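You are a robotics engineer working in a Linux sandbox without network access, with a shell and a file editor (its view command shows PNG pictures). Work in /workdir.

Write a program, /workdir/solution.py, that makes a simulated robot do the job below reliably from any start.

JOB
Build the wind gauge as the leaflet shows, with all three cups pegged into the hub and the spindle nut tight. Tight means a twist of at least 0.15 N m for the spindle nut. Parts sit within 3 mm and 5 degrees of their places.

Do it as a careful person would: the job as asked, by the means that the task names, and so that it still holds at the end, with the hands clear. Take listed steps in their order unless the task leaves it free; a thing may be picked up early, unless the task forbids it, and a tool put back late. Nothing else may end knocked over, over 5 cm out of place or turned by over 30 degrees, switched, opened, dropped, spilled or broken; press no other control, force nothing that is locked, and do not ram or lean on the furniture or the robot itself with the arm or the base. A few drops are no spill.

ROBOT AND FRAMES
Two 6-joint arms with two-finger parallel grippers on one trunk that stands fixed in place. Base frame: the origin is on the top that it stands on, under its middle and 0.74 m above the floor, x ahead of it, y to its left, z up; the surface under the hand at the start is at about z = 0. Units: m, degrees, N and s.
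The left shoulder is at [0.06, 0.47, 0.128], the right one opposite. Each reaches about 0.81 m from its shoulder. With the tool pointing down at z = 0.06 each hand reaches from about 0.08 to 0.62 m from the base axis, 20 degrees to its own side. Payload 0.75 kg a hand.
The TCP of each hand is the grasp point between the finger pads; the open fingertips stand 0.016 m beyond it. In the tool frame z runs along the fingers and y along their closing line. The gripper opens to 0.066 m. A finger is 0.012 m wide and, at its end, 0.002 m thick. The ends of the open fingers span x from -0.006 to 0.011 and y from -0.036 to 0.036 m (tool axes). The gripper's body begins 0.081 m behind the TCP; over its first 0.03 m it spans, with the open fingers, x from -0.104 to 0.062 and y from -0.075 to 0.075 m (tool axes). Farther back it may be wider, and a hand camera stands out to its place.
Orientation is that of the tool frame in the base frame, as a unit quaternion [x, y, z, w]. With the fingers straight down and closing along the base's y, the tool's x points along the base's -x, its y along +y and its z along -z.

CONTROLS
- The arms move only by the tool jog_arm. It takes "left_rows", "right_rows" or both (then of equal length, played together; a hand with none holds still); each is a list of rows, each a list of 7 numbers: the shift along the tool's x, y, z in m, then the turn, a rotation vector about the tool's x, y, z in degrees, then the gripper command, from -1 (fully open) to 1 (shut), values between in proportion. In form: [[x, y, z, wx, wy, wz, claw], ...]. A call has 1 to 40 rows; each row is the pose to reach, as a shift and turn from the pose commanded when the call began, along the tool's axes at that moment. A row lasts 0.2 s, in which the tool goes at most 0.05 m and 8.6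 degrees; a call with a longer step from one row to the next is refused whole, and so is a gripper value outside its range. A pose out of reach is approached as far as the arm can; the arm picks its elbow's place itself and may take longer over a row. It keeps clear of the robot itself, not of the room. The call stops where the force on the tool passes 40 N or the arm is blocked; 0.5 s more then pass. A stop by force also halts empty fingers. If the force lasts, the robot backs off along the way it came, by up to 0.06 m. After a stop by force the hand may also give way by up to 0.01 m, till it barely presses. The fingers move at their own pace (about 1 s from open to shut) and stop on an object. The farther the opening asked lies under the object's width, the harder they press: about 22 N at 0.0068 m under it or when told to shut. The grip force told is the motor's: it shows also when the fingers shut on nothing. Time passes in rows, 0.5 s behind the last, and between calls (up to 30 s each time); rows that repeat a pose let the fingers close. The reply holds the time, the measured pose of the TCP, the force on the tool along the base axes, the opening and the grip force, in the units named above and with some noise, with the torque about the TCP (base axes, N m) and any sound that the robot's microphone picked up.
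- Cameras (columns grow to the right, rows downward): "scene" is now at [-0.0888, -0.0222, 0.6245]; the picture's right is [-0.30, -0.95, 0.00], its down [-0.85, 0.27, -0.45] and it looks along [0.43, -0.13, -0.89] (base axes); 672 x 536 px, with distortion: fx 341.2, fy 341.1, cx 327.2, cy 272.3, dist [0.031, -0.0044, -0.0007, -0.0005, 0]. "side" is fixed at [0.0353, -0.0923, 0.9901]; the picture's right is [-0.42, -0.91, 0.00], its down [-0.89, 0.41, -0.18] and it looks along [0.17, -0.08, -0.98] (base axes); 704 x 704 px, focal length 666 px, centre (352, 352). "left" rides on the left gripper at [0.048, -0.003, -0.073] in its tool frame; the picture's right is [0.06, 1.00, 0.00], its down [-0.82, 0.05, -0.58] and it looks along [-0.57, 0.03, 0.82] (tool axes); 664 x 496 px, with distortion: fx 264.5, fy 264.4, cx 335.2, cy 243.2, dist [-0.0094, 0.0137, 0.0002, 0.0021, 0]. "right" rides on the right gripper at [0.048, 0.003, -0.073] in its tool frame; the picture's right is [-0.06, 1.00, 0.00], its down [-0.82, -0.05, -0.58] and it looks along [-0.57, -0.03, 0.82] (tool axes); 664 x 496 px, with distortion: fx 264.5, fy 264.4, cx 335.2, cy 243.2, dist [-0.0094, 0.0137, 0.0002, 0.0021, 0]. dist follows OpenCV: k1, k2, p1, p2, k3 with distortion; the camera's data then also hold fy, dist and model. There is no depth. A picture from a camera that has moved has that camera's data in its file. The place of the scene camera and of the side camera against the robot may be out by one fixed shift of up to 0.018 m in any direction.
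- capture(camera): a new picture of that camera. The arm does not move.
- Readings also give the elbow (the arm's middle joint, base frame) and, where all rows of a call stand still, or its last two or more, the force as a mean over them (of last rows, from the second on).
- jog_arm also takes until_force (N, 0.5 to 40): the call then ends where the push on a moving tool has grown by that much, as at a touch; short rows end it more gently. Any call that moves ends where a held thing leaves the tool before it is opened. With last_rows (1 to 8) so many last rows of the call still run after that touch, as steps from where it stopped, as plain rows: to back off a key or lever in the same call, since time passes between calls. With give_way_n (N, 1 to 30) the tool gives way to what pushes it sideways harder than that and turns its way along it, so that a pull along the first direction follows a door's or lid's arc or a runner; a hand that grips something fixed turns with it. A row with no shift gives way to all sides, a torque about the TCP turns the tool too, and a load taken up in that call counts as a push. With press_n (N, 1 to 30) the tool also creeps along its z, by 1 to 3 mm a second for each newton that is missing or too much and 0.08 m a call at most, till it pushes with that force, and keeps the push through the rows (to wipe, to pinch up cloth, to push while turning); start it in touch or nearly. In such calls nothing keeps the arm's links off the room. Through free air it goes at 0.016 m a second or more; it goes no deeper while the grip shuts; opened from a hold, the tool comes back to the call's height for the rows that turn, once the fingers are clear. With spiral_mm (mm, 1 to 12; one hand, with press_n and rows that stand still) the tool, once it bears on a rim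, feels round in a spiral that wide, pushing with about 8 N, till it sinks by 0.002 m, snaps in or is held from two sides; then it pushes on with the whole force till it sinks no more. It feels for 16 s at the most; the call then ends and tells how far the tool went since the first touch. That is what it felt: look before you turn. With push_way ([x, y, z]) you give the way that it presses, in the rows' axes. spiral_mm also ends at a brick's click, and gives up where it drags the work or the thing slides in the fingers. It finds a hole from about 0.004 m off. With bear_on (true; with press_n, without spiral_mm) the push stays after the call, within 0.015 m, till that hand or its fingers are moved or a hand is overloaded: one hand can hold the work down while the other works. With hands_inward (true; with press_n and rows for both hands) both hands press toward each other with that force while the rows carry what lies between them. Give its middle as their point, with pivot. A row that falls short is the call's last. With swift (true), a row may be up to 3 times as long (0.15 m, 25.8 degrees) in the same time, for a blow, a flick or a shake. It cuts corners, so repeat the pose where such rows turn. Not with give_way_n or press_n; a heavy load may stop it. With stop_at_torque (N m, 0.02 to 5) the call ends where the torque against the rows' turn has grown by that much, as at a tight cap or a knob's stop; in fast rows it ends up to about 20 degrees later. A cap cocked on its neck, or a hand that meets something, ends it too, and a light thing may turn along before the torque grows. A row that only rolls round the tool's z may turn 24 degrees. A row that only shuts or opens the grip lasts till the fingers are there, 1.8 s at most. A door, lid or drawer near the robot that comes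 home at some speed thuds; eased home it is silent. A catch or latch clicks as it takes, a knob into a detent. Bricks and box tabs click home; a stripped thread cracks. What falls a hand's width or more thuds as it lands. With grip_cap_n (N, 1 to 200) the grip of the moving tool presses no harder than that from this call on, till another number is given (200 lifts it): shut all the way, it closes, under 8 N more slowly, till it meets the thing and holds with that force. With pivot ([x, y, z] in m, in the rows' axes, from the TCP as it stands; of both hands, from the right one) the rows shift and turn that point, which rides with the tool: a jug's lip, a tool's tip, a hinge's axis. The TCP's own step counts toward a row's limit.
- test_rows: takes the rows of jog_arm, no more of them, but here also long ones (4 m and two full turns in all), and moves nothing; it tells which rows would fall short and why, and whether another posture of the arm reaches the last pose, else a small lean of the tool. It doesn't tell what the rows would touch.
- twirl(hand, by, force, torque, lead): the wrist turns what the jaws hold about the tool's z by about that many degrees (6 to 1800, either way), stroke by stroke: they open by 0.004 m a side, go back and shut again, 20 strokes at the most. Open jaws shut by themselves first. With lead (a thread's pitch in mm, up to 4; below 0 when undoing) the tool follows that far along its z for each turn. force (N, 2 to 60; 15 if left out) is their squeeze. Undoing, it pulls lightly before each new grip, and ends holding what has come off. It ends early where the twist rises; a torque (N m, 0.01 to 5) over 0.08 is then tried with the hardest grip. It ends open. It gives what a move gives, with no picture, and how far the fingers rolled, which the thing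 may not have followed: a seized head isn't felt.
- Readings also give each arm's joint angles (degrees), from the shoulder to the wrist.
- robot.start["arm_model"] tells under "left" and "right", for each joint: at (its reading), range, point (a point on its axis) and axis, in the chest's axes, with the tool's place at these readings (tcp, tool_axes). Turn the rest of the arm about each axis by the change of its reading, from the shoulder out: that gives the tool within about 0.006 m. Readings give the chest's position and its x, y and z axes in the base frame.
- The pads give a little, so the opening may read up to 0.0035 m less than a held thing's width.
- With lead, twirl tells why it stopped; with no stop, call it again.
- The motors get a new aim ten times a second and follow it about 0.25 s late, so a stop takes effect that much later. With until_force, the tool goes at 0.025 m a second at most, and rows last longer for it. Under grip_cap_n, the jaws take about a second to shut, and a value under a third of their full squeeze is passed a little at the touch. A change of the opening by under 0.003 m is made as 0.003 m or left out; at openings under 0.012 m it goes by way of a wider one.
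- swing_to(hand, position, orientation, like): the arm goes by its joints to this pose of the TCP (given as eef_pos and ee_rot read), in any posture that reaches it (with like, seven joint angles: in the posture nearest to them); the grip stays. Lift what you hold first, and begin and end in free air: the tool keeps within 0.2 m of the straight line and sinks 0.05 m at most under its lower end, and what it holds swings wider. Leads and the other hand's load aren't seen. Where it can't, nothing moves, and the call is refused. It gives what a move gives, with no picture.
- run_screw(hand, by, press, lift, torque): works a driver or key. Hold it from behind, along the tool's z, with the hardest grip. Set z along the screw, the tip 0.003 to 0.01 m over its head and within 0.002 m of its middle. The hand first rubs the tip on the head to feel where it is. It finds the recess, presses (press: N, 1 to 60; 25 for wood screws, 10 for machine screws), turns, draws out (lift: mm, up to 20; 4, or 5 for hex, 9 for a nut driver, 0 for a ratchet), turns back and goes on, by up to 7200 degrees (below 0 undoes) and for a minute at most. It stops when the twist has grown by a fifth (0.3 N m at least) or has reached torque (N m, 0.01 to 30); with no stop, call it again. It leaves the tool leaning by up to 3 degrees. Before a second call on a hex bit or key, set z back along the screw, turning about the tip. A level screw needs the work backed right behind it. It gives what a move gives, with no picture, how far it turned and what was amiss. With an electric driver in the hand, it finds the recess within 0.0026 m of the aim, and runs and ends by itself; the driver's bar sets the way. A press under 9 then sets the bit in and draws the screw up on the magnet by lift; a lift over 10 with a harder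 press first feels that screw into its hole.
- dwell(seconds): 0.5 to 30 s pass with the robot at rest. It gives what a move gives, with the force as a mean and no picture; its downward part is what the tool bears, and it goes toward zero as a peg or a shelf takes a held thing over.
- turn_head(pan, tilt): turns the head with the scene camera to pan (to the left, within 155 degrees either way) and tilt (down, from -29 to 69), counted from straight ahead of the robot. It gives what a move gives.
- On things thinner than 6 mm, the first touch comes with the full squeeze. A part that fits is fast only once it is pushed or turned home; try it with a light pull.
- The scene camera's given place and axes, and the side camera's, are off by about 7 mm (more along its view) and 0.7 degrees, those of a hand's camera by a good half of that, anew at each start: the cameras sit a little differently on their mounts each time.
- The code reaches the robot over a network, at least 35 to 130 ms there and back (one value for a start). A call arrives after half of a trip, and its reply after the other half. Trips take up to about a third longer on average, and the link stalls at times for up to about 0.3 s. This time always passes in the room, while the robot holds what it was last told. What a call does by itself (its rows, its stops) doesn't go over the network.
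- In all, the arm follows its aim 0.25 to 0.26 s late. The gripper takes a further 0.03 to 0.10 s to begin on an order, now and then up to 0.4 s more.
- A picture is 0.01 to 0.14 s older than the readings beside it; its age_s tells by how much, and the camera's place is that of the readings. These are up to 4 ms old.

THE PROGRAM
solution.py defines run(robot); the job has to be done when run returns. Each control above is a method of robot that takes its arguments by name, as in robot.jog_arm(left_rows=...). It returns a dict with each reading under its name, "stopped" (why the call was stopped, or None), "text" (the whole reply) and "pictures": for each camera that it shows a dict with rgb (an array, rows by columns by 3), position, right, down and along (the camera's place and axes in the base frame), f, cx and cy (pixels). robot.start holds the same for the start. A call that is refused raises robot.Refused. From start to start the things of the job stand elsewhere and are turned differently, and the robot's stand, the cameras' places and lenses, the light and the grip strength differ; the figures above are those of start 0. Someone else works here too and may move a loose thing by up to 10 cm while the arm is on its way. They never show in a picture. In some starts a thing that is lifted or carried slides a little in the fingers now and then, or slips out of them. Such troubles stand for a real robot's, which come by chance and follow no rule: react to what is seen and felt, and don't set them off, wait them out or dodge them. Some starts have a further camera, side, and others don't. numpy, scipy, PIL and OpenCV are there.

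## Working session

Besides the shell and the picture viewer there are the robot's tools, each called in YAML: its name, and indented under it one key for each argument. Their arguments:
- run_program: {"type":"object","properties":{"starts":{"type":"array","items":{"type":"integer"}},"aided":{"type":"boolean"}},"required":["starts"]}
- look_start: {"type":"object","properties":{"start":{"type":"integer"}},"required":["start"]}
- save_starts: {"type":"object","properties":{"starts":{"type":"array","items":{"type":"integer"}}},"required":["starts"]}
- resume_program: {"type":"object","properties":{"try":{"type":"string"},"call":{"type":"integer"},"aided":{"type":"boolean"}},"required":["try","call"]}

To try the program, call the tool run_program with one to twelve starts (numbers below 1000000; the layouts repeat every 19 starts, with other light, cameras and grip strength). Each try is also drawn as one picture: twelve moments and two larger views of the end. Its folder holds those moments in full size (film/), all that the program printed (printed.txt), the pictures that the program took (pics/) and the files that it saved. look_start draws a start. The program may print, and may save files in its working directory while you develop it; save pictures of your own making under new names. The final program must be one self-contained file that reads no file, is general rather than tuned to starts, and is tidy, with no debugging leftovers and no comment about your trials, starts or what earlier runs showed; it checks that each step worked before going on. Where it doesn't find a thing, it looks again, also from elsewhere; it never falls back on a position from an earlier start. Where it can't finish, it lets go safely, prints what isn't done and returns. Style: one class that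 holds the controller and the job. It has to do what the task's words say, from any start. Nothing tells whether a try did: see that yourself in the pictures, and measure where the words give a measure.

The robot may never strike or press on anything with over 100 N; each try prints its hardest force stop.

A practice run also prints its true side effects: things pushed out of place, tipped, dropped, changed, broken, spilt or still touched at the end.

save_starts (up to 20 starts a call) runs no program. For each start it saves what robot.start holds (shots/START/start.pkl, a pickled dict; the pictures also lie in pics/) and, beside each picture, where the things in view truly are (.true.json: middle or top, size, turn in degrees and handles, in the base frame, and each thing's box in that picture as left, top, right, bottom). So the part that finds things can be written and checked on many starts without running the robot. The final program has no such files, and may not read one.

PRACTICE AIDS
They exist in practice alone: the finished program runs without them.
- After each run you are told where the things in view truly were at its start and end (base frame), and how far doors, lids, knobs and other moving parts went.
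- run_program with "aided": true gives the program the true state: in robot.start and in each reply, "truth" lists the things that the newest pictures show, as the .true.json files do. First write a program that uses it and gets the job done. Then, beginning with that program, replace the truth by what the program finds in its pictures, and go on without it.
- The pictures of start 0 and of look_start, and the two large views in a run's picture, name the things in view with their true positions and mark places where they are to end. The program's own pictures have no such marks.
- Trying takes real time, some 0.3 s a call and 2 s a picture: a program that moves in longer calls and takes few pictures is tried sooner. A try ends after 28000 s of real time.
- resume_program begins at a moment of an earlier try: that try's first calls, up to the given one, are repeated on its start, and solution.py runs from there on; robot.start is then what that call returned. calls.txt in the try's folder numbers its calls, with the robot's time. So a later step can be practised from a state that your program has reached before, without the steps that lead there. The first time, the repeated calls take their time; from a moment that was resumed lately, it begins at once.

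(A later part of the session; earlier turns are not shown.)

```bash
cd /workdir && cat src/e_seeing* src/f_planning*
```

```text
    # ------------------------------------------------------------ seeing

    def look(self, arm):
        """A view from a hand's camera."""
        view = make_view(self.robot.capture(camera=arm.hand)['pictures'][arm.hand])
        view.arm, view.read, view.opening = arm, arm.read, arm.opening
        return self.placed(view)

    @staticmethod
    def placed(view):
        arm = view.arm
        view.T = tool_at(arm.base, view.read + arm.offset) @ arm.mount
        view.blockers = [(FINGER, inv(arm.mount) @ F) for F in fingers(view.opening)]
        return view

    def look_from(self, arm, q):
        self.travel(arm, q)
        self.set_jaws(arm, OPEN)
        self.jog(arm, [arm.aim] * 2)
        return self.look(arm)

    def look_at(self, point, earlier=(), slant=30, away=0.11):
        """A close view of a point, at about that slant and from another side than the earlier views."""
        options, points = [], self.obstacles()
        for arm in self.arms.values():
            toward = heading(point - arm.base)
            for side, lean, roll in grid([0, -45, 45], [0, 20, 40, 60], np.arange(0, 360, 45)):
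                R = down(toward + side, lean) @ about(Z, roll)
                T = pose(R, point - R @ [-0.01, 0, away])
                eye = apply(T, arm.mount[:3, 3])
                cost = ((angle(eye - point, Z) - slant) / 12) ** 2 + 3 * arm.parked + 0.5 * norm(rotvec(R @ self.tool(arm)[:3, :3].T))
                cost += sum(short_of(45, angle(eye - point, v.T[:3, 3] - point)) / 3 for v in earlier)
                options.append((cost + self.whim(), arm, T, eye))
        best = np.inf, None, None
        for cost, arm, T, eye in sorted(options, key=lambda o: o[0]):
            if cost < best[0]:
                aside = point + 0.02 * np.array([X, Y, -X, -Y])
                cost += 2 * sum(hits(t.shape, apply(inv(t.T), eye), apply(inv(t.T), aside), 5 * MM, 0.7).sum() for t in self.things)
                more, q = self.effort(arm, [T], points, OPEN, best[0] - cost)
                if q is not None and np.all(self.clearance(arm, q, points, OPEN) > [0.02, 0.015, 0.045]):
                    best = cost + more, arm, q
        if best[1] is None:
            raise Setback('no hand can get a view there')
        return self.look_from(*best[1:])

    def whim(self):
        """A chance cost that makes plans vary after setbacks."""
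        return self.dice.random() * min(self.setbacks, 4)

    def blockers(self, view, thing):
        """What may hide a thing in a view."""
        held = {id(arm.held): self.tool(arm) @ arm.hold for arm in self.arms.values() if arm.held}
        return view.blockers + [(t.shape, inv(view.T) @ held.get(id(t), t.T)) for t in self.things if t is not thing]

    def refine(self, thing, T, views, spread, reaches=(6, 4, 3, 2, 2), axes=np.eye(3)):
        """Fits a thing's pose; spread is in mm and degrees along the axes. Gives the pose and the share of the outline found."""
        frame = pose(axes, apply(T, thing.shape.middle))
        at = lambda x: frame @ nudge(x) @ inv(frame) @ T
        in_stand = thing.kind == 'cup' and tilt(T) < 15 and T[2, 3] < 0.025
        terms = [(v, thing.shape, lambda x, v=v: inv(v.T) @ at(x), self.blockers(v, thing) + [(CUP_STAND, inv(v.T) @ T)] * bool(in_stand))
                 for v in views]
        x, share = fit_edges(terms, np.array(spread) * np.repeat([MM, DEG], 3), reaches, len(views) - 1)
        return at(x), share

    def scores(self, thing, views, poses, shifts, blur=1.5):
        """For each pose and each shift of it: how well the thing's colours fill its outline in the views."""
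        return np.mean([[contrasts(v, thing.shape, inv(v.T) @ T, shifts @ v.T[:3, :3], self.blockers(v, thing), blur) for T in poses]
                        for v in views], axis=0)

    def search(self, thing, views, poses, shifts, blur=1.5):
        """The poses, each shifted to where it scores best, with that score; the best first."""
        scores = self.scores(thing, views, poses, shifts, blur)
        return sorted([(row.max(), shift(shifts[row.argmax()]) @ T) for row, T in zip(scores, poses)], key=lambda f: -f[0])

    # ------------------------------------------------------------ calibration

    def scene_views(self):
        """Views from the head, turned to several sides, with both arms out of the way."""
        for pan in (-12, 25, -45):
            self.park(self.left)
            self.park(self.right)
            self.note(self.robot.turn_head(pan=pan, tilt=58))
            view = make_view(self.robot.capture(camera='scene')['pictures']['scene'])
            view.T = shift(self.scene_shift) @ view.T
            yield view

    def find_foot(self):
        """Finds the foot from the head; what is built on it is taken to have gone with it."""
        foot = self.foot or Record(kind='foot', shape=SHAPES['foot'], T=np.eye(4), fitted=True)
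        for view in self.scene_views():
            for spot in spots(view, 'green', 0.055)[:3]:
                T = self.search(foot, [view], [shift(spot * [1, 1, 0])], grid(span(24, 3), span(24, 3), [0]) * MM)[0][1]
                T, share = self.refine(foot, T, [view], (8, 8, 0.1, 1, 1, 0.01), (4, 3, 2, 2))
                if share > 0.5:
                    if not self.foot:
                        self.foot = foot
                        self.things.append(foot)
                    self.move_gauge(shift((T[:3, 3] - foot.T[:3, 3]) * [1, 1, 0]))
                    return self.find_leaflet(view)
        raise Setback('the foot is not to be seen')

    def find_leaflet(self, view):
        """Finds the leaflet's stand behind the foot, for the arms to keep clear of it."""
        self.things = [t for t in self.things if t.kind != 'leaflet']
        leaflet = Record(kind='leaflet', shape=SHAPES['leaflet'], fitted=False)
        poses = [pose(about(Z, yaw), self.foot.T[:3, 3] + 0.18 * X) for yaw in span(15, 3)]
        score, T = self.search(leaflet, [view], poses, grid(span(120, 5), span(200, 5), [0]) * MM, 2.5)[0]
        leaflet.T, share = self.refine(leaflet, T, [view], (8, 8, 0.1, 0.1, 0.1, 3), (6, 4, 3, 2))
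        log_fit('leaflet', leaflet, [view], share, score)
        self.things.append(leaflet)

    def move_gauge(self, M):
        for thing in [t for t in self.things if t.fitted] + self.doubtful():
            thing.T = M @ thing.T

    @staticmethod
    def fit_mount(arm, views):
        """Finds where the camera truly sits on the hand from the outlines of the fingers."""
        shifts = grid(span(10, 1.5), span(10, 1.5), span(17, 2.5)) * MM
        score = sum(contrasts(v, FINGER, inv(arm.mount) @ F, shifts @ arm.mount[:3, :3], blur=3) for v in views for F in fingers(v.opening))
        mount = shift(-shifts[score.argmax()]) @ arm.mount
        terms = [(v, FINGER, lambda x, F=F: inv(nudge(x) @ mount) @ F, ()) for v in views for F in fingers(v.opening)]
        arm.mount = nudge(fit_edges(terms, [4 * MM] * 3 + [0.1 * DEG] * 3, (8, 5, 3, 3, 3))[0]) @ mount

    def fit_arms(self, sightings):
        """Finds the flaws of the arms with which all sightings agree on one upright foot.

        A sighting is a view and the foot's pose in it; an arm's flaws are its joints' offsets and shifts of its base and camera.
        """
        spread = np.tile(np.r_[np.array([1, 0.6, 0.6, 4, 2, 3]) * DEG, np.array([2, 6, 1.5, 0.8, 0.8, 0.8]) * MM], 2)

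        def errors(x):
            rows = []
            for view, seen in sightings:
                offset, base, camera = np.split(x[2:].reshape(2, 12)[int(view.arm is self.right)], [6, 9])
                T = tool_at(SHOULDER[view.arm.hand] + base, view.read + offset) @ shift(camera) @ view.arm.mount @ seen
                rows += [(apply(T, 0.05 * Z) - [*x[:2], 0.05]) / (0.5 * MM), T[:2, 2] / (0.3 * DEG)]
            return np.concatenate(rows + [x[2:] / spread])

        x = least_squares(errors, np.r_[self.foot.T[:2, 3], 0 * spread], loss='soft_l1', x_scale=0.01).x
        log('cal', len(sightings), np.sqrt(np.mean(errors(x)[:-24].reshape(-1, 5) ** 2, 0)), x[:2] / MM, *(x[2:].reshape(2, 12) * np.repeat([57.3, 1e3], 6)))
        self.move_gauge(shift([*x[:2], 0]) @ inv(self.foot.T))
        for arm, flaws in zip((self.left, self.right), x[2:].reshape(2, 12)):
            arm.offset, arm.base, arm.mount = flaws[:6], SHOULDER[arm.hand] + flaws[6:9], shift(flaws[9:]) @ arm.mount

    def foot_views(self, arm):
        """Views of the foot from several sides."""
        foot = self.foot.T[:3, 3]
        for side, lean, roll in ((0, 10, 0), (-25, 25, 70), (0, 20, 140), (25, 25, -70), (0, 65, -90), (0, 65, 90)):
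            for more in (0, 10, 20, 30):
                R = down(heading(foot - arm.base) + side, lean + more) @ about(Z, roll)
                q = posture_near(arm.base, pose(R, foot + 0.07 * Z - R @ [-0.035, 0, 0.16]), self.joints(arm) * [1, 1, 1, 0, 1, 1])
                if q is not None and abs(q[4]) > 12 * DEG and np.all(self.clearance(arm, q, self.obstacles(), OPEN) > [0.035, 0.035, 0.07]):
                    yield self.look_from(arm, q)
                    break

    def sight_foot(self, views, reach):
        """The sightings of the foot in the views that show it well."""
        for view in map(self.placed, views):
            T = self.search(self.foot, [view], [self.foot.T], grid(span(reach, 4), span(reach, 4), span(reach / 3, 4)) * MM, 3)[0][1]
            T, share = self.refine(self.foot, T, [view], (10, 10, 10, 5, 5, 0.01), (12, 8, 5, 3, 2, 2))
            log('sighting', view.arm.hand, share)
            if share > 0.7:
                yield view, inv(view.T) @ T

    def calibrate(self):
        """Looks at the foot from several sides with each hand, to learn where the hands and cameras truly are."""
        self.scene_shift = np.zeros(3)
        self.find_foot()
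        from_head, views = self.foot.T[:3, 3], []
        for arm in (self.left, self.right):
            own = list(self.foot_views(arm))
            self.fit_mount(arm, own)
            views += own
        for reach in (48, 12):
            sightings = list(self.sight_foot(views, reach))
            self.fit_arms(sightings)
        if any(sum(view.arm is arm for view, _ in sightings) < 3 for arm in self.arms.values()):
            raise Setback('the hands did not get to see the foot well')
        from_hands = self.foot.T[:3, 3]
        self.scene_shift = from_hands - from_head
        self.find_foot()
        log('again', (self.foot.T[:3, 3] - from_hands) / MM)
        if norm(self.foot.T[:3, 3] - from_hands) > 5 * MM:
            raise Setback('the foot has moved meanwhile')
        self.move_gauge(shift(from_hands) @ inv(self.foot.T))

    # ------------------------------------------------------------ finding the parts

    def overviews(self):
        yield from self.scene_views()
        for x, y in ((0.42, -0.1), (0.42, 0.2), (0.2, 0.2), (0.2, -0.1), (0.25, -0.4), (0.42, -0.4), (0.25, -0.6), (0.05, -0.2), (0.05, 0.2)):
            with suppress(Setback):
                yield self.look_at(np.array([x, y, 0]), slant=10, away=0.23)

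    def lacks(self, kind):
        return sum(t.kind == kind for t in self.things) < PARTS[kind].count

    def survey(self):
        """Looks for the parts whose places are not known."""
        missed, views = [], self.overviews()
        while any(map(self.lacks, PARTS)) and (view := next(views, None)):
            for kind in filter(self.lacks, PARTS):
                patience = len(missed) + 4
                for spot in spots(view, SHAPES[kind].colour, PARTS[kind].radius):
                    known = any(hits(shape, inv(T)[:3, 3], apply(inv(view.T @ T), [spot]), 0.007, 1.1)[0] for shape, T in self.blockers(view, self.foot))
                    if self.lacks(kind) and not known and len(missed) < patience and sum(k == kind and norm(p - spot) < 0.04 for k, p in missed) < 2:
                        if not self.inspect(kind, spot, view):
                            missed.append((kind, spot))

    def inspect(self, kind, spot, overview):
        """Looks closely whether a part lies at a spot, and how."""
        thing = Record(kind=kind, shape=SHAPES[kind], fitted=False)
        poses = [pose(R, np.r_[spot[:2] - (R @ thing.shape.heart)[:2], -(thing.shape.V @ R[2]).min()]) for R in PARTS[kind].rests]
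        try:
            views = [self.look_at(spot, away=0.13 if kind == 'cup' else 0.11)]
            score, T = self.search(thing, views, poses, grid(span(33, 3), span(33, 3), [6]) * MM, 2.5)[0]
            log('glance', kind, spot / MM, score)
            if score < 0.12:
                return False
            heart = apply(T, thing.shape.heart)
            views.append(self.look_at(apply(T, thing.shape.middle), views, away=0.07 + np.ptp(thing.shape.V[:, 0]) / 2))
        except Setback:
            return False
        found = self.search(thing, views, [shift((heart - spot) * [1, 1, 0]) @ T for T in poses], grid(span(12, 2), span(12, 2), [-1, 4, 9, 14, 19]) * MM, 2)
        rests = [T[2, :3].round(1).tolist() for _, T in found]
        starts = [T for i, (_, T) in enumerate(found) if rests[:i].count(rests[i]) < 2]
        fits = [self.refine(thing, T, views, (4, 4, 4, 8, 8, 10)) for T in starts[:14]]
        thing.T, share = max(fits, key=lambda fit: fit[1] + self.scores(thing, views, [fit[0]], np.zeros((1, 3))).item())
        if kind != 'cup' and np.sin(tilt(thing.T) * DEG) < 0.35 * BOARD_TOP / thing.shape.V[:, 0].max() and tilt(thing.T) < 90:
            thing.T, share = self.refine(thing, stood_up(thing.T, thing.shape.middle), views, (4, 4, 4, 0.01, 0.01, 10), (3, 2, 2))
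        log_fit('inspect', thing, views, share, [round(f[1], 2) for f in fits], round(found[0][0], 2))
        if share < 0.6 or any(t.kind == kind and norm(apply(t.T, t.shape.middle) - apply(thing.T, t.shape.middle)) < 0.01 for t in self.things):
            return False
        self.things.append(thing)
        self.note_board(thing, overview)
        return True

    def note_board(self, thing, view):
        """The hub on its pin and a cup in its socket tell where their boards are, with the other pin and sockets."""
        if view is None or thing.kind not in ('hub', 'cup') or tilt(thing.T) > 8 or not 0.004 < thing.T[2, 3] < 0.018:
            return
        frame = pose(about(Z, heading(thing.T[:3, 0])), thing.T[:3, 3] * [1, 1, 0])
        if thing.kind == 'hub':
            frames, middle = [frame @ pose(R) for R in THIRDS], [0.01, 0.005, 0]
            posts = [lathe(*[(4, z) for z in (12, 18, 24)], n=6) + [x, y, 0] for x, y in ((0, 0), (46, -84))]
        else:
            frames, middle = [frame], [0.04, -0.0115, 0]
            posts = [grid(span(10, 5), span(10, 5) + y, (15, 22, 29)) for y in (-95, 0, 95)]
        board = Record(kind='board', shape=SHAPES['board'])
        frame = max(frames, key=lambda F: self.refine(board, F @ shift(middle), [view], (10, 10, 0.1, 0.1, 0.1, 2), (9, 6, 4, 2, 2))[1])
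        if not self.ground(frame[:3, 3]):
            self.boards.append(frame @ shift(middle))
            self.fixtures.append(apply(frame, np.vstack(posts) * MM))
    # ------------------------------------------------------------ planning

    def spin(self, degrees):
        """A turn about the spindle."""
        return self.foot.T @ pose(about(Z, degrees)) @ inv(self.foot.T)

    def rotor(self):
        return self.parts('hub', True) + self.parts('cup', True)

    def free_sockets(self):
        hub, *cups = self.rotor()
        return [hub.T @ S for S in SOCKETS if all(norm(cup.T[:2, 3] - (hub.T @ S)[:2, 3]) > 0.012 for cup in cups)]

    def nearest_seat(self, kind, T):
        """The place on the gauge that a part at T is nearest to."""
        if kind == 'cup':
            return min(self.free_sockets(), key=lambda S: norm(gap(S, T) * [1, 1, 0, 0, 0, 0.01]))
        return self.foot.T @ pose(about(Z, heading(T[:3, 0])), PARTS[kind].seat * Z)

    def seats(self, thing, turns=(0,)):
        """The poses that a part may take on the gauge after a turn of the rotor, with what is then in the way."""
        if thing.kind != 'cup':
            points = self.obstacles(thing)
            return [Record(T=self.foot.T @ pose(about(Z, yaw), PARTS[thing.kind].seat * Z), turn=0, points=points) for yaw in range(0, 360, 15)]
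        still, rotor = self.obstacles(thing, *self.rotor()), np.vstack([apply(t.T, t.shape.cloud) for t in self.rotor()])
        return [Record(T=self.spin(by) @ T, turn=by, points=np.vstack([still, apply(self.spin(by), rotor)]))
                for by in turns for T in self.free_sockets()]

    @staticmethod
    def way_in(kind, T, hold):
        """The tool's poses for putting a held part at T: where the camera sees that place, over it, there, and leaving."""
        there = shift(0.5 * MM * Z) @ T @ inv(hold)
        if kind == 'cup':
            aside = shift(0.055 * Z) @ there @ shift([0.012, 0.025 * there[2, 2], -0.03 * norm(there[:2, 2])])
            return [aside, shift(0.024 * Z) @ there, there, there @ shift(-0.05 * Z)]
        over = shift((SPINDLE_TIP + 0.02 - T[2, 3]) * Z) @ there
        return [shift(-0.04 * unit(there[:3, 0] * [1, 1, 0])) @ over, over, there, over]

    def best_seat(self, arm, kind, hold, seats):
        """The cost, the first posture and the seat with which a part so held is best put on."""
        best = np.inf, None, None
        for seat in seats if hold[2, 2] < 0.2 else ():
            extra = 2 * (seat.turn != 0) + abs(seat.turn) / 200 + self.whim() / 2
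            cost, q = self.effort(arm, self.way_in(kind, shift(MM * Z) @ seat.T, hold), seat.points, wide(PARTS[kind].width), best[0] - extra)
            if q is not None:
                best = cost + extra, q, seat
        return best

    def picks(self, thing, points):
        """The ways to pick up a part, the best first."""
        found, worst = [], np.inf
        for grasp in grasps(thing.kind):
            T = thing.T @ grasp.T
            for arm in self.arms.values() if T[2, 2] < -0.55 or T[2, 3] > 0.07 else ():
                path = [T @ shift(-0.07 * Z), T @ shift(-0.03 * Z), T, shift(0.03 * Z) @ T]
                own = grasp.cost + (angle(T[:3, 2], -Z) / 35) ** 2 + self.whim()
                more, q = self.effort(arm, path, points, wide(grasp.width), worst - own)
                if q is not None:
                    found.append(Record(cost=own + more, arm=arm, thing=thing, grasp=grasp, q=q, seat=None, total=np.inf))
                    worst = min(worst, own + more + 12)
        return sorted(found, key=lambda pick: pick.cost)

    def plan(self, thing, turns=(0,)):
        """The best way to pick up a part; its seat is None where it cannot be put on from that hold."""
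        picks, seats, known = self.picks(thing, self.obstacles(thing)), self.seats(thing, turns), {}
        for pick in picks:
            hold = inv(pick.grasp.T)
            key = pick.arm.hand, *np.round(hold[:3, 0 if thing.kind == 'cup' else 2:3], 2).ravel()
            if key not in known and pick.cost < min(p.total for p in picks):
                known[key] = self.best_seat(pick.arm, thing.kind, hold, seats)
            more, _, pick.seat = known.get(key, (np.inf, None, None))
            pick.total = pick.cost + more
        return min(picks, key=lambda pick: pick.total, default=None)

    def free_places(self, arm):
        """Flat, empty places within an arm's easy reach and beyond the rotor's, the nearest first."""
        P = grid(np.arange(0.14, 0.5, 0.03), np.arange(-0.6, 0.6, 0.03), [0])
        points, reach = self.obstacles(), norm((P - arm.base)[:, :2])
        room = np.min(norm(P[:, None, :2] - points[::3, :2]), axis=1)
        size = np.ptp(arm.held.shape.V[:, 0]) / 2
        cost = (norm(P - self.tool(arm)[:3, 3] * [1, 1, 0]) + 6 * short_of(size + 0.04, room) + 6 * short_of(0.18 + size, norm(P - self.foot.T[:3, 3]))
                + 4 * short_of(0.25, reach) + 4 * short_of(reach, 0.48) + 0.4 * (self.ground(P, size + 0.015) != self.ground(P, -size - 0.015)))
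        P[:, 2] = self.ground(P)
        return P[np.argsort(cost)]
```

```bash
cd /workdir && cat src/g_handling*
```

```text
    # ------------------------------------------------------------ handling the parts

    def pick(self, plan):
        """Goes to a part, correcting its place on the way, and grips it."""
        arm, thing, grasp = plan.arm, plan.thing, plan.grasp
        back = lambda distance: thing.T @ grasp.T @ shift(-distance * Z)
        self.travel(arm, plan.q)
        self.forget(thing)
        for distance, opening, reach in ((0.07, OPEN, 14), (0.03, wide(grasp.width), 3)):
            self.set_jaws(arm, opening)
            self.settle(arm, back(distance), distance / 25)
            view = self.look(arm)
            T = self.search(thing, [view], [thing.T], grid(span(reach, 1), span(reach, 1), [0]) * MM)[0][1]
            lean = 2 if tilt(T) > 0.5 else 0.01
            T, share = self.refine(thing, T, [view], (2, 2, 0.6, lean, lean, 4), (4, 3, 2, 2))
            log_fit('pick', thing, [view], share, gap(thing.T, T) * U, T=T)
            if share < 0.52:
                raise Setback(f'the {thing.kind} is no longer where it was')
            thing.T = T
        self.settle(arm, back(0.012), 0.8 * MM, 4)
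        self.settle(arm, back(0), 1.2 * MM, 2)
        log('at grasp', gap(back(0), self.tool(arm)) * U)
        self.grip(arm, grasp.width)
        self.things.append(thing)
        arm.held, arm.hold = thing, inv(self.tool(arm)) @ thing.T
        arm.hold[1, 3] -= apply(arm.hold @ grasp.T, PAD)[1]

    def lift(self, arm):
        thing = arm.held
        on_spindle = thing.kind != 'cup' and norm(thing.T[:2, 3] - self.foot.T[:2, 3]) < 0.015
        self.slide(arm, shift(max(0.03, on_spindle * (SPINDLE_TIP + 0.015 - thing.T[2, 3])) * Z) @ self.tool(arm), 0.03)
        self.sight_load(arm, self.look(arm))

    def sight_load(self, arm, view):
        """Sees how the held part sits in the fingers."""
        thing, tool = arm.held, self.tool(arm)
        fit = lambda T: self.refine(thing, T, [view], (1.5, 0.4, 0.8, 1, 3, 1), (5, 3, 2, 2), tool[:3, :3])
        T, share = fit(tool @ arm.hold)
        if share < 0.8:
            swung = [tool @ shift(PAD) @ pose(about(Y, a)) @ shift(-PAD) @ arm.hold for a in span(30, 5)]
            found = self.search(thing, [view], swung, grid(span(9, 1), [0], span(7, 1)) * MM @ tool[:3, :3].T)
            T, share = max([(T, share + 0.1)] + [fit(T) for _, T in found[:3]], key=lambda f: f[1])
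        log_fit('load', thing, [view], share, gap(arm.hold, inv(tool) @ T) * U, T=T)
        if share > 0.5:
            arm.hold = inv(tool) @ T

    def let_go(self, arm, leave):
        thing, arm.held = arm.held, None
        thing.T = self.tool(arm) @ arm.hold
        self.set_jaws(arm, wide(arm.opening))
        self.slide(arm, leave)

    def set_aside(self, arm):
        """Puts the held part down in a free place: the right way up, or else on its side, or else upside down."""
        thing, points, best = arm.held, self.obstacles(), (np.inf, None, None)
        up = arm.hold[:3, :3] @ (BOWL_UP[2] if thing.kind == 'cup' else Z)
        rests = ((0, 0), (170, 5)) if thing.kind == 'cup' else ((0, 0), (86, 25), (180, 50))
        for rank, place in enumerate(self.free_places(arm)[:8]):
            for yaw, lean in grid(np.arange(0, 360, 30), span(65, 5)):
                R = down(yaw, lean)
                corners = apply(arm.hold, thing.shape.V) @ R.T
                T = pose(R, place - np.r_[(corners.min(0) + corners.max(0))[:2] / 2, corners[:, 2].min() - 1.5 * MM])
                own = rank + min(cost + ((angle(R @ up, Z) - rest) / 8) ** 2 for rest, cost in rests) + self.whim()
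                if own < best[0]:
                    cost, q = self.effort(arm, [shift(0.06 * Z) @ T, T, T @ shift(-0.05 * Z)], points, wide(arm.opening), best[0] - own)
                    best = best if q is None else (own + cost, q, T)
        _, q, T = best
        if q is None:
            raise Setback(f'there is no place to put the {thing.kind} down')
        self.travel(arm, q)
        self.sight_load(arm, self.look(arm))
        corners = apply(T @ arm.hold, thing.shape.V)
        T = shift((1.5 * MM - np.min(corners[:, 2] - self.ground(corners, 0))) * Z) @ T
        self.settle(arm, shift(0.012 * Z) @ T, 1.5 * MM, 3)
        self.settle(arm, T, 1.2 * MM, 2)
        self.let_go(arm, T @ shift(-0.05 * Z))
        self.forget(thing)
        self.inspect(thing.kind, apply(thing.T, thing.shape.heart), None)

    def lower(self, arm, goal, height):
        """Lowers the held part from that height over the goal, feeling round where it bears on a rim. Tells whether it got there."""
        start, felt = height, 0
        enough = 3.2 * MM if arm.held.kind in ('cup', 'nut') else 5 * MM
        while height > 0:
            height = max(height - (3 * MM if start - height < 0.032 or height < 0.008 else 6 * MM), 0)
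            self.slide(arm, shift(height * Z) @ goal, 0.02)
            left = self.tool(arm)[2, 3] - goal[2, 3]
            if left > max(height + 2.8 * MM, enough):
                log('blocked', left / MM, height / MM)
                if felt == 2:
                    break
                felt += 1
                self.jog(arm, [arm.aim] * 2, press_n=6, spiral_mm=4, push_way=(-arm.aim[2, :3]).tolist())
                height = self.tool(arm)[2, 3] - goal[2, 3]
                log('felt', gap(goal, self.tool(arm)) * U)
                if height > left - 1.5 * MM:
                    break
                goal = shift(gap(goal, self.tool(arm))[:3] * [1, 1, 0]) @ goal
        log('lowered', arm.held.kind, (self.tool(arm)[2, 3] - goal[2, 3]) / MM)
        return self.tool(arm)[2, 3] - goal[2, 3] < enough

    def put_on(self, arm):
        """Brings the held part over the spindle or a socket, as the hand's camera shows it, and lowers it there."""
        thing = arm.held
        for _ in range(4):
            _, q, seat = self.best_seat(arm, thing.kind, arm.hold, self.seats(thing))
            if seat is None:
                break
            planned = self.way_in(thing.kind, seat.T, arm.hold)
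            self.travel(arm, q)
            self.settle(arm, planned[0], 2 * MM, 3)
            view = self.look(arm)
            self.sight_load(arm, view)
            self.find_turn([view], 24)
            T = self.register(view) @ (self.nearest_seat(thing.kind, seat.T) if thing.kind == 'cup' else seat.T)
            aside, over, there, leave = self.way_in(thing.kind, T, arm.hold)
            if norm(gap(planned[2], there)[3:]) > 10 * DEG:
                continue
            height = RIMS[thing.kind] + 4 * MM - PARTS[thing.kind].seat
            self.slide(arm, shift((aside - over)[2, 3] * Z) @ over)
            self.settle(arm, over, 1.5 * MM, 3)
            self.settle(arm, shift(height * Z) @ there, 0.4 * MM)
            log_truth('over', arm)
            if self.lower(arm, there, height):
                return self.let_go(arm, leave)
            self.slide(arm, shift((aside - over)[2, 3] * Z) @ over, 0.03)
        self.set_aside(arm)
        raise Setback(f'the {thing.kind} had to be put down for a better hold')

    def push_home(self, arm):
        """Lowers a part that was stuck on its way down."""
        thing, tool = arm.held, self.tool(arm)
        height = max(thing.T[2, 3] - PARTS[thing.kind].seat, 3 * MM)
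        self.lower(arm, shift(-height * Z) @ tool, height)
        self.let_go(arm, self.way_in(thing.kind, self.tool(arm) @ arm.hold, arm.hold)[3])

    # ------------------------------------------------------------ checking the gauge

    def register(self, view):
        """Sets a view right against the gauge, and refines the rotor's turn. Gives the move that the gauge seemed to have made."""
        seen = [t for t in self.things if t.fitted and t.kind in ('foot', 'bearing', 'hub', 'cap')]
        top = apply(self.foot.T, 0.1 * Z)
        across = unit(np.cross(top - view.T[:3, 3], view.T[:3, 1]))
        shifts = grid(span(10, 1), span(10, 1)) * MM @ [across, unit(np.cross(top - view.T[:3, 3], across))]
        score = sum(self.scores(t, [view], [t.T], shifts)[0] for t in seen) - 5 * norm(shifts)
        whole = lambda x: shift(top + shifts[score.argmax()]) @ nudge(np.r_[x[:5], 0]) @ shift(-top)
        place = lambda x, t: inv(view.T) @ whole(x) @ self.spin(x[5] / DEG * (t.kind == 'hub')) @ t.T
        terms = [(view, t.shape, lambda x, t=t: place(x, t), self.blockers(view, t)) for t in seen]
        x, share = fit_edges(terms, np.array([1.5, 1.5, 1.5, 0.6, 0.6, 4]) * np.repeat([MM, DEG], 3), (6, 4, 3, 2, 2))
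        view.T = inv(whole(x)) @ view.T
        self.note_turn(x[5] / DEG)
        log_fit('gauge', None, [view], share, (apply(whole(x), top) - top) / MM, x[3:] / DEG)
        if share < 0.45:
            raise Setback('the gauge is not where it was')
        return whole(x)

    def turning(self):
        """The hub and the cups on it, also those that are not yet known to sit right."""
        return self.rotor() + [t for t in self.doubtful() if t.kind == 'cup']

    def note_turn(self, degrees):
        for thing in self.turning():
            thing.T = self.spin(degrees) @ thing.T

    def find_turn(self, views, reach):
        """Finds roughly how far the rotor has turned."""
        rotor, things = self.turning(), self.things
        turns = span(reach if 1 < len(rotor) < 4 else min(reach, 60), 3)
        self.things = [t for t in things if not any(t is part for part in rotor)]
        score = sum(self.scores(t, views, [self.spin(by) @ t.T for by in turns], np.zeros((1, 3)))[:, 0] for t in rotor)
        self.things = things
        log('rotor turned', turns[np.argmax(score - 0.06 * np.abs(turns) / reach)], np.max(score))
        self.note_turn(turns[np.argmax(score - 0.06 * np.abs(turns) / reach)])

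    def view_gauge(self):
        """Looks at the gauge from two sides, and finds it and its rotor's turn anew."""
        point = apply(self.foot.T, 0.11 * Z)
        aim = np.mean([point] + [apply(t.T, t.shape.middle) for t in self.doubtful()], axis=0)
        views = []
        for _ in range(2):
            views.append(self.look_at(aim, views, slant=42, away=0.14))
        best = self.search(self.foot, views, [self.foot.T], grid(span(30, 2), span(30, 2), [0]) * MM)[0][1]
        if norm(gap(self.foot.T, best)[:3]) > 5 * MM:
            self.move_gauge(best @ inv(self.foot.T))
        self.find_turn(views, 180)
        M = shift(np.mean([apply(self.register(view), point) - point for view in views], axis=0) * [1, 1, 0])
        self.move_gauge(M)
        for view in views:
            view.T = M @ view.T
        return views

    def check_gauge(self):
        """Brings the record of what sits on the gauge up to date."""
        views = self.view_gauge()
        for thing in self.doubtful():
            self.forget(thing)
        for cup in self.parts('cup', True) if 'cap' in self.undone() else ():
            shown = np.mean([outline(v, cup.shape, inv(v.T) @ cup.T, self.blockers(v, cup)).shown for v in views])
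            if shown > 0.4 and self.search(cup, views, [cup.T], grid(*[span(6, 2)] * 3) * MM)[0][0] < 0.25 * shown:
                log('absent cup', shown)
                self.forget(cup)
        while self.undone() and self.lacks(self.undone()[0]) and self.confirm(self.undone()[0], views):
            pass

    def confirm(self, kind, views):
        """Looks for a further part of this kind on the gauge, and tells whether there is one that sits right."""
        thing = Record(kind=kind, shape=SHAPES[kind], fitted=False)
        if kind == 'cup':
            poses = [T @ pose(about(Y, droop)) for T in self.free_sockets() for droop in (0, 4)]
            shifts = grid(span(2, 2), span(2, 2), np.arange(-2, 20, 2))
        else:
            poses = [self.foot.T @ pose(about(Z, yaw), PARTS[kind].seat * Z) for yaw in range(0, 120 if kind == 'hub' else 1, 6)]
            shifts = grid([0], [0], np.arange(-8 if kind == 'nut' else 0, (SPINDLE_TIP - PARTS[kind].seat) / MM + 1))
        found = [self.search(thing, views, poses, some * MM)[0] for some in (shifts, shifts[shifts[:, 2] <= 0])]
        thing.T, share = max([self.refine(thing, T, views, (1, 1, 2, 3, 3, 5), (4, 3, 2, 2)) for _, T in found], key=lambda fit: fit[1])
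        seat = self.nearest_seat(kind, thing.T)
        off = gap(seat, thing.T)
        log_fit('confirm', thing, views, share, [f[0] for f in found], off * U)
        if found[0][0] < 0.15 or share < 0.5:
            return False
        thing.fitted = bool(norm(off[:2]) < 3.5 * MM and off[2] < 2.7 * MM and (tilt(thing.T) < 7 or kind in ('bearing', 'nut')))
        if thing.fitted:
            thing.T = shift(off[2] * Z * (kind == 'nut')) @ seat
        self.things.append(thing)
        return thing.fitted

    # ------------------------------------------------------------ turning about the spindle

    def reach_down(self, tips, yaws, by, opening, pivot=0.0):
        """Brings a hand down over the spindle, its fingertips at that height, at one of the yaws from which it can roll on by so much."""
        best, points = (np.inf,), self.obstacles(*self.rotor())
        for arm in self.arms.values():
            for yaw in yaws:
                path = [pose(down(yaw - a), apply(self.foot.T, (tips + 0.016) * Z)) @ shift(-pivot * X) for a in np.linspace(0, by, 9)]
                path.insert(0, shift((SPINDLE_TIP + 0.025 - tips) * Z) @ path[0])
                cost, q = self.effort(arm, path, points, opening, best[0])
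                best = best if q is None else (cost, arm, q, *path[:2])
        if len(best) == 1:
            raise Setback('no hand reaches straight down to the spindle')
        _, arm, q, above, T = best
        self.travel(arm, q)
        self.set_jaws(arm, opening)
        self.settle(arm, above, 1.5 * MM, 3)
        T = pose(T[:3, :3], apply(self.register(self.look(arm)), T[:3, 3]))
        self.settle(arm, shift(0.008 * Z) @ T, 0.8 * MM, 4)
        self.settle(arm, T, 0.8 * MM, 3)
        return arm, T

    def back_off(self, arm, distance):
        """Draws the hand back along its fingers, or straight up with a load, as far as the arm reaches."""
        way = Z if arm.held else -self.tool(arm)[:3, 2]
        goals = [shift(d * way) @ self.tool(arm) for d in np.arange(distance, 0, -0.01)]
        goal = next((T for T in goals if (q := posture_near(arm.base, T, self.joints(arm))) is not None
                     and np.abs(q - self.joints(arm)).max() < 50 * DEG), None)
        if goal is not None:
            self.slide(arm, goal, 0.04)

    def turn_rotor(self, degrees):
        """Turns the rotor by the hub's boss or, once the cups hide that, by pushing a cup's arm with the fingertips."""
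        if self.free_sockets():
            width, yaws = PARTS['hub'].width, [heading(T[:3, 0]) + side for T in self.free_sockets() for side in (-90, 90)]
            arm, _ = self.reach_down(PARTS['hub'].seat + 0.0255, yaws, -degrees, wide(width), PAD[0])
            self.grip(arm, width)
            self.roll(arm, -degrees, PAD[0])
            self.set_jaws(arm, wide(width))
        else:
            yaws, sweep = [heading(cup.T[:3, 0]) - 35 * np.sign(degrees) for cup in self.parts('cup', True)], degrees + 25 * np.sign(degrees)
            arm, _ = self.reach_down(PARTS['cup'].seat + 0.012, yaws, -sweep, 0, 0.05)
            self.roll(arm, -sweep, 0.05)
            self.roll(arm, 12 * np.sign(degrees), 0.05)
        self.note_turn(degrees)
        self.back_off(arm, 0.06)
        self.check_gauge()

    def tighten(self):
        """Runs the nut down stroke by stroke, then turns it on in small steps till the twist is high enough."""
        width = PARTS['nut'].width
        opening = wide(width)
        arm, T = self.reach_down(0.142, range(0, 360, 5), STROKE, opening)
        friction, twists = [], []
        for _ in range(6):
            self.roll(arm, 3)
            friction.append(arm.twist)
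        log('friction', friction)
        first = self.joints(arm)[5] - 18 * DEG
        for _ in range(20):
            self.roll(arm, (first - self.joints(arm)[5]) / DEG)
            self.settle(arm, T, 0.8 * MM, 3)
            self.grip(arm, width)
            self.slide(arm, shift(-1.5 * MM * Z) @ self.tool(arm))
            seated = self.roll(arm, STROKE, stop_at_torque=0.05)['stopped']
            log_truth('stroke', arm, seated, arm.twist)
            self.set_jaws(arm, opening)
            if seated:
                self.roll(arm, (first - self.joints(arm)[5]) / DEG)
                self.settle(arm, T @ shift(-PAD[0] * X), 0.6 * MM)
                self.grip(arm, width)
                twists.append(self.feel_twist(arm, np.mean(friction[1:])))
                self.set_jaws(arm, opening)
                if twists[-1] >= FIRM or np.sum(np.array(twists) > (TIGHT + FIRM) / 2 - 0.01) >= 3:
                    break
        self.back_off(arm, 0.04)
        if max(twists, default=0) < TIGHT:
            raise Setback('the nut does not come tight')
        self.parts('nut', True)[0].fitted = False
        self.check_gauge()
        if self.undone() or self.parts('nut', True)[0].T[2, 3] > 0.1412:
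            raise Setback('the nut is not down on the cap')
        self.tight = True

    def feel_twist(self, arm, friction):
        """Turns on in small steps till the twist is firm. Gives the highest twist felt."""
        felt = []
        while len(felt) < 2 or len(felt) < 12 and np.mean(felt[-2:]) < FIRM:
            self.roll(arm, 2.5, PAD[0])
            felt.append(arm.twist - friction)
        log_truth('twist', arm, felt)
        return np.max(np.convolve(felt, [0.5, 0.5], 'valid'))
```

```bash
cd /workdir && cat src/h_job* build.py ed.py off.py lg.sh; cat src/harness* 2>/dev/null | head -150; ls
```

```text
    # ------------------------------------------------------------ the job

    def undone(self):
        """The kinds of the parts still to be fitted, in the leaflet's order."""
        return [kind for i, kind in enumerate(ORDER) if ORDER[:i + 1].count(kind) > len(self.parts(kind, True))]

    def make_room(self, first):
        """Moves the parts that the finished rotor would keep a hand from, but for the one that is fitted first."""
        rotor = apply(self.foot.T, lathe(*[(r, z) for r in (60, 90, 116) for z in (96, 120, 145)], n=60) * MM)
        for thing in [t for t in self.things if t.kind in PARTS and not t.fitted and t is not first and norm(t.T[:2, 3] - self.foot.T[:2, 3]) < 0.24]:
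            points = self.obstacles(thing)
            now, later = self.picks(thing, points), self.picks(thing, np.vstack([points, rotor]))
            log('room', thing.kind, now and now[0].cost, later and later[0].cost)
            if now and (not later or later[0].cost > now[0].cost + 6):
                self.pick(now[0])
                self.lift(now[0].arm)
                self.set_aside(now[0].arm)

    def fit(self, kind):
        """Takes one step toward fitting a part of this kind."""
        self.survey()
        if not self.parts(kind, False):
            raise Setback(f'the {kind} is not to be seen')
        thing = min(self.parts(kind, False), key=lambda t: norm(t.T[:2, 3] - self.foot.T[:2, 3]) + (tilt(t.T) < 45) + self.whim() / 10)
        if kind == 'cup' and not self.parts('cup', True) and not self.setbacks:
            self.make_room(thing)
        off = gap(self.nearest_seat(kind, thing.T), thing.T)
        stuck = norm(off[:2]) < 5 * MM and 0.07 < thing.T[2, 3] < RIMS[kind] - 2 * MM and tilt(thing.T) < 15
        plan = self.plan(thing, [0] if stuck else span(150, 15))
        if plan and plan.seat and plan.seat.turn:
            self.turn_rotor(plan.seat.turn)
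            plan = self.plan(thing)
        if plan is None:
            if self.parts('cup', True):
                self.turn_rotor(50)
            self.forget(thing)
            raise Setback(f'no hand can get at the {kind}')
        log('plan', kind, plan.arm.hand, plan.cost, plan.total, plan.q / DEG, plan.grasp.T[:3, 2])
        self.pick(plan)
        if stuck:
            self.push_home(plan.arm)
        else:
            self.lift(plan.arm)
            self.put_on(plan.arm)
        before = len(self.undone())
        self.check_gauge()
        if len(self.undone()) >= before:
            raise Setback(f'the {kind} does not sit right')

    def free_hands(self):
        """Takes the hands out of the work and puts down what they hold."""
        for arm in self.arms.values():
            if not arm.parked:
                if not arm.held and arm.claw == 1 and arm.opening > 3 * MM:
                    self.set_jaws(arm, min(arm.opening + 0.016, OPEN))
                self.back_off(arm, 0.08)
                if arm.held:
                    self.set_aside(arm)

    def recover(self):
        """Finds out how things stand after a setback."""
        self.free_hands()
        if self.calibrated:
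            try:
                self.check_gauge()
            except Setback:
                self.find_foot()
                self.check_gauge()

    def build(self):
        troubled, total = False, 0
        while not self.tight and self.setbacks < 8 and total < 25:
            try:
                if troubled:
                    self.recover()
                    troubled = False
                if not self.calibrated:
                    self.calibrate()
                    self.calibrated = True
                    self.survey()
                elif self.undone():
                    self.fit(self.undone()[0])
                else:
                    self.tighten()
                self.setbacks = 0
                log_state(self)
            except (Setback, self.robot.Refused) as why:
                print('Setback:', why)
                troubled, total, self.setbacks = True, total + 1, self.setbacks + 1
        self.finish()

    def finish(self):
        """Lets go, takes the hands clear and tells how the job stands."""
        try:
            if not self.tight:
                self.free_hands()
            for arm in self.arms.values():
                self.park(arm)
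        except (Setback, self.robot.Refused) as why:
            print('The hands could not be taken clear:', why)
        if self.tight:
            print('The wind gauge is built and its nut is tight.')
        else:
            print('Not done:', ', '.join([f'fitting the {kind}' for kind in self.undone()] + ['tightening the nut']))


def run(robot):
    WindGaugeBuilder(robot).build()
"""build.py final | dev [stop=N] [from=run:call] [ex=script.py]: concatenates src into solution.py."""
import sys, glob, base64, zlib, re
parts = [open(f).read().strip('\n') for f in sorted(glob.glob('/workdir/src/*.py'))]
text = parts[0]
for p in parts[1:]:
    text += ('\n\n' if p.startswith('    ') else '\n\n\n') + p
text += '\n'
opt = dict(a.split('=') for a in sys.argv[2:])
if sys.argv[1] == 'final':
    text = re.sub(r'^ *log(_\w+)?\(.*\n', '', text, flags=re.M)
else:
    text += f"STOP = {opt.get('stop')}\n"
    if 'from' in opt:
        run, call = opt['from'].split(':')
        d = glob.glob(f'/workdir/runs/{run}*/state{call}.pkl')[0]
        text += f"STATE = {base64.b64encode(zlib.compress(open(d, 'rb').read()))!r}\nSTATE_CALL = {call}\n"
    text += open('/workdir/harness.py').read()
    if 'ex' in opt: text += open(opt['ex']).read()
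open('/workdir/solution.py', 'w').write(text)
compile(text, 'solution.py', 'exec')
print(len(text.split('\n')), 'lines')
import glob
def sub(f,a,b,n=1):
    f=glob.glob(f'/workdir/src/{f}_*.py')[0] if len(f)==1 else f
    s=open(f).read(); assert s.count(a)>=1,(f,a); assert n!=1 or s.count(a)==1,(f,a,s.count(a)); open(f,'w').write(s.replace(a,b))
def method(f,name,new):
    """Replaces a whole method or function."""
    import re
    f=glob.glob(f'/workdir/src/{f}_*.py')[0]; s=open(f).read()
    m=re.search(r'^((?: *@\w+\n)?)( *)def '+name+r'\(.*?\n(?=\n+\2\S|\n+[^ \n]|\n*\Z)',s,flags=re.S|re.M); assert m,name
    open(f,'w').write(s[:m.start()]+new.lstrip('\n')+s[m.end():] if new.strip() else s[:m.start()]+s[m.end():].lstrip('\n'))
"""Offline access to the whole program: off.load(run, call) gives a builder from a snapshot; off.view(run, n) a saved view."""
import glob, pickle, re, numpy as np, cv2
parts = [open(f).read().strip('\n') for f in sorted(glob.glob('/workdir/src/*.py'))]
text = parts[0]
for p in parts[1:]:
    text += ('\n\n' if p.startswith('    ') else '\n\n\n') + p
def log(*a):
    if VERBOSE: print("  ", *a)
def log_fit(tag, thing, views, share, *a, **k): log(tag, round(share, 2), *[np.round(x, 2).tolist() for x in a])
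def log_truth(*a): pass
VERBOSE = True
exec(text, globals())
np.set_printoptions(precision=1, suppress=True, linewidth=200)
U = np.array([1e3] * 3 + [57.3] * 3)
NAMES = {'wind gauge foot': 'foot', 'rotor hub': 'hub', 'wind cup': 'cup', 'rain cap': 'cap', 'spindle nut': 'nut', 'ball bearing': 'bearing'}
def folder(run): return min(glob.glob(f'/workdir/runs/{run}*'), key=len)
def load(run, call=None):
    if call is None: call = min(int(re.findall(r'state(\d+)', f)[0]) for f in glob.glob(folder(run) + '/state*.pkl'))
    b = WindGaugeBuilder.__new__(WindGaugeBuilder)
    b.__dict__.update(pickle.load(open(f'{folder(run)}/state{call}.pkl', 'rb')))
    for t in b.things: t.shape = SHAPES[t.kind]
    for a in b.arms.values(): a.base = getattr(a, 'base', SHOULDER[a.hand])
    return b
def view(run, n):
    d = pickle.load(open(f'{folder(run)}/view{n}.pkl', 'rb'))
    v = Record(**d, maps={}); v.rgb = cv2.imdecode(d['rgb'], 1).astype(np.float32)
    v.blockers = [(FINGER, inv(v.mount) @ F) for F in fingers(v.opening)]
    v.tool = v.T @ inv(v.mount)
    return v
def zoom(v, items, point, half=40, k=6, blockers=None):
    c = project(v, apply(inv(v.T), point)).astype(int) - half
    im = np.clip(255 * (np.maximum(v.rgb[..., ::-1], 0) / 255) ** 0.6, 0, 255).astype(np.uint8)
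    im = cv2.warpAffine(im, np.float32([[k, 0, -(c[0] - 0.5) * k - 0.5], [0, k, -(c[1] - 0.5) * k - 0.5]]), (2 * half * k,) * 2, flags=cv2.INTER_CUBIC)
    for shape, T in items:
        l = outline(v, shape, inv(v.T) @ T, v.blockers if blockers is None else blockers)
        for p, o in zip(l.uv, l.outer):
            cv2.circle(im, tuple((((p - c + 0.5) * k - 0.5) * 16).astype(int)), 20, (0, 255, 255) if o else (255, 255, 0), -1, cv2.LINE_AA, 4)
    return im
#!/bin/bash
# lg.sh RUN START [pattern to drop]
grep -v -E " (${3:-way|sighting|glance|pick|at grasp|shut|resync|stroke|gauge|rotor turned|snapshot|friction}) " /workdir/runs/$1_start$2/log.txt | sed -E "s/; the commanded pose.*//; s/\('foot'.*//; s/ \| stopped in row 2.*//" | cut -c1-${W:-150}
ba.py
build.py
cal026_1.pkl
cal026_15.pkl
cal026_2.pkl
cal026_3.pkl
cal026_4.pkl
cal026_6.pkl
cal026_7.pkl
cal026_8.pkl
camerr.pkl
crop.py
dev.py
e1.py
e2.py
e3.py
e4.py
e5.py
e6.py
e7.py
ed.py
ex
fingerfit.pkl
fitfinger.py
fitfinger_model.py
fitparts.py
geo.py
harness.py
kin.py
layouts.py
lg.sh
mont.py
mount.pkl
off.py
old
p0.pkl
p1.pkl
p2.pkl
parts.py
pics
r39.sh
runs
shots
sight_a.pkl
sight_b.pkl
sight_c.pkl
solution.py
src
start0
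t1.py
t10.py
t11.py
t12.py
t2.py
t20.py
t21.py
t22.py
t23.py
t24.py
t25.py
t26.py
t27.py
t28.py
t3.py
t30.py
t31.py
t32.py
t33.py
t34.py
t35.py
t36.py
t37.py
t38.py
t39.py
t4.py
t40.py
t5.py
t6.py
t7.py
t8.py
t9.py
v
vis.py
```

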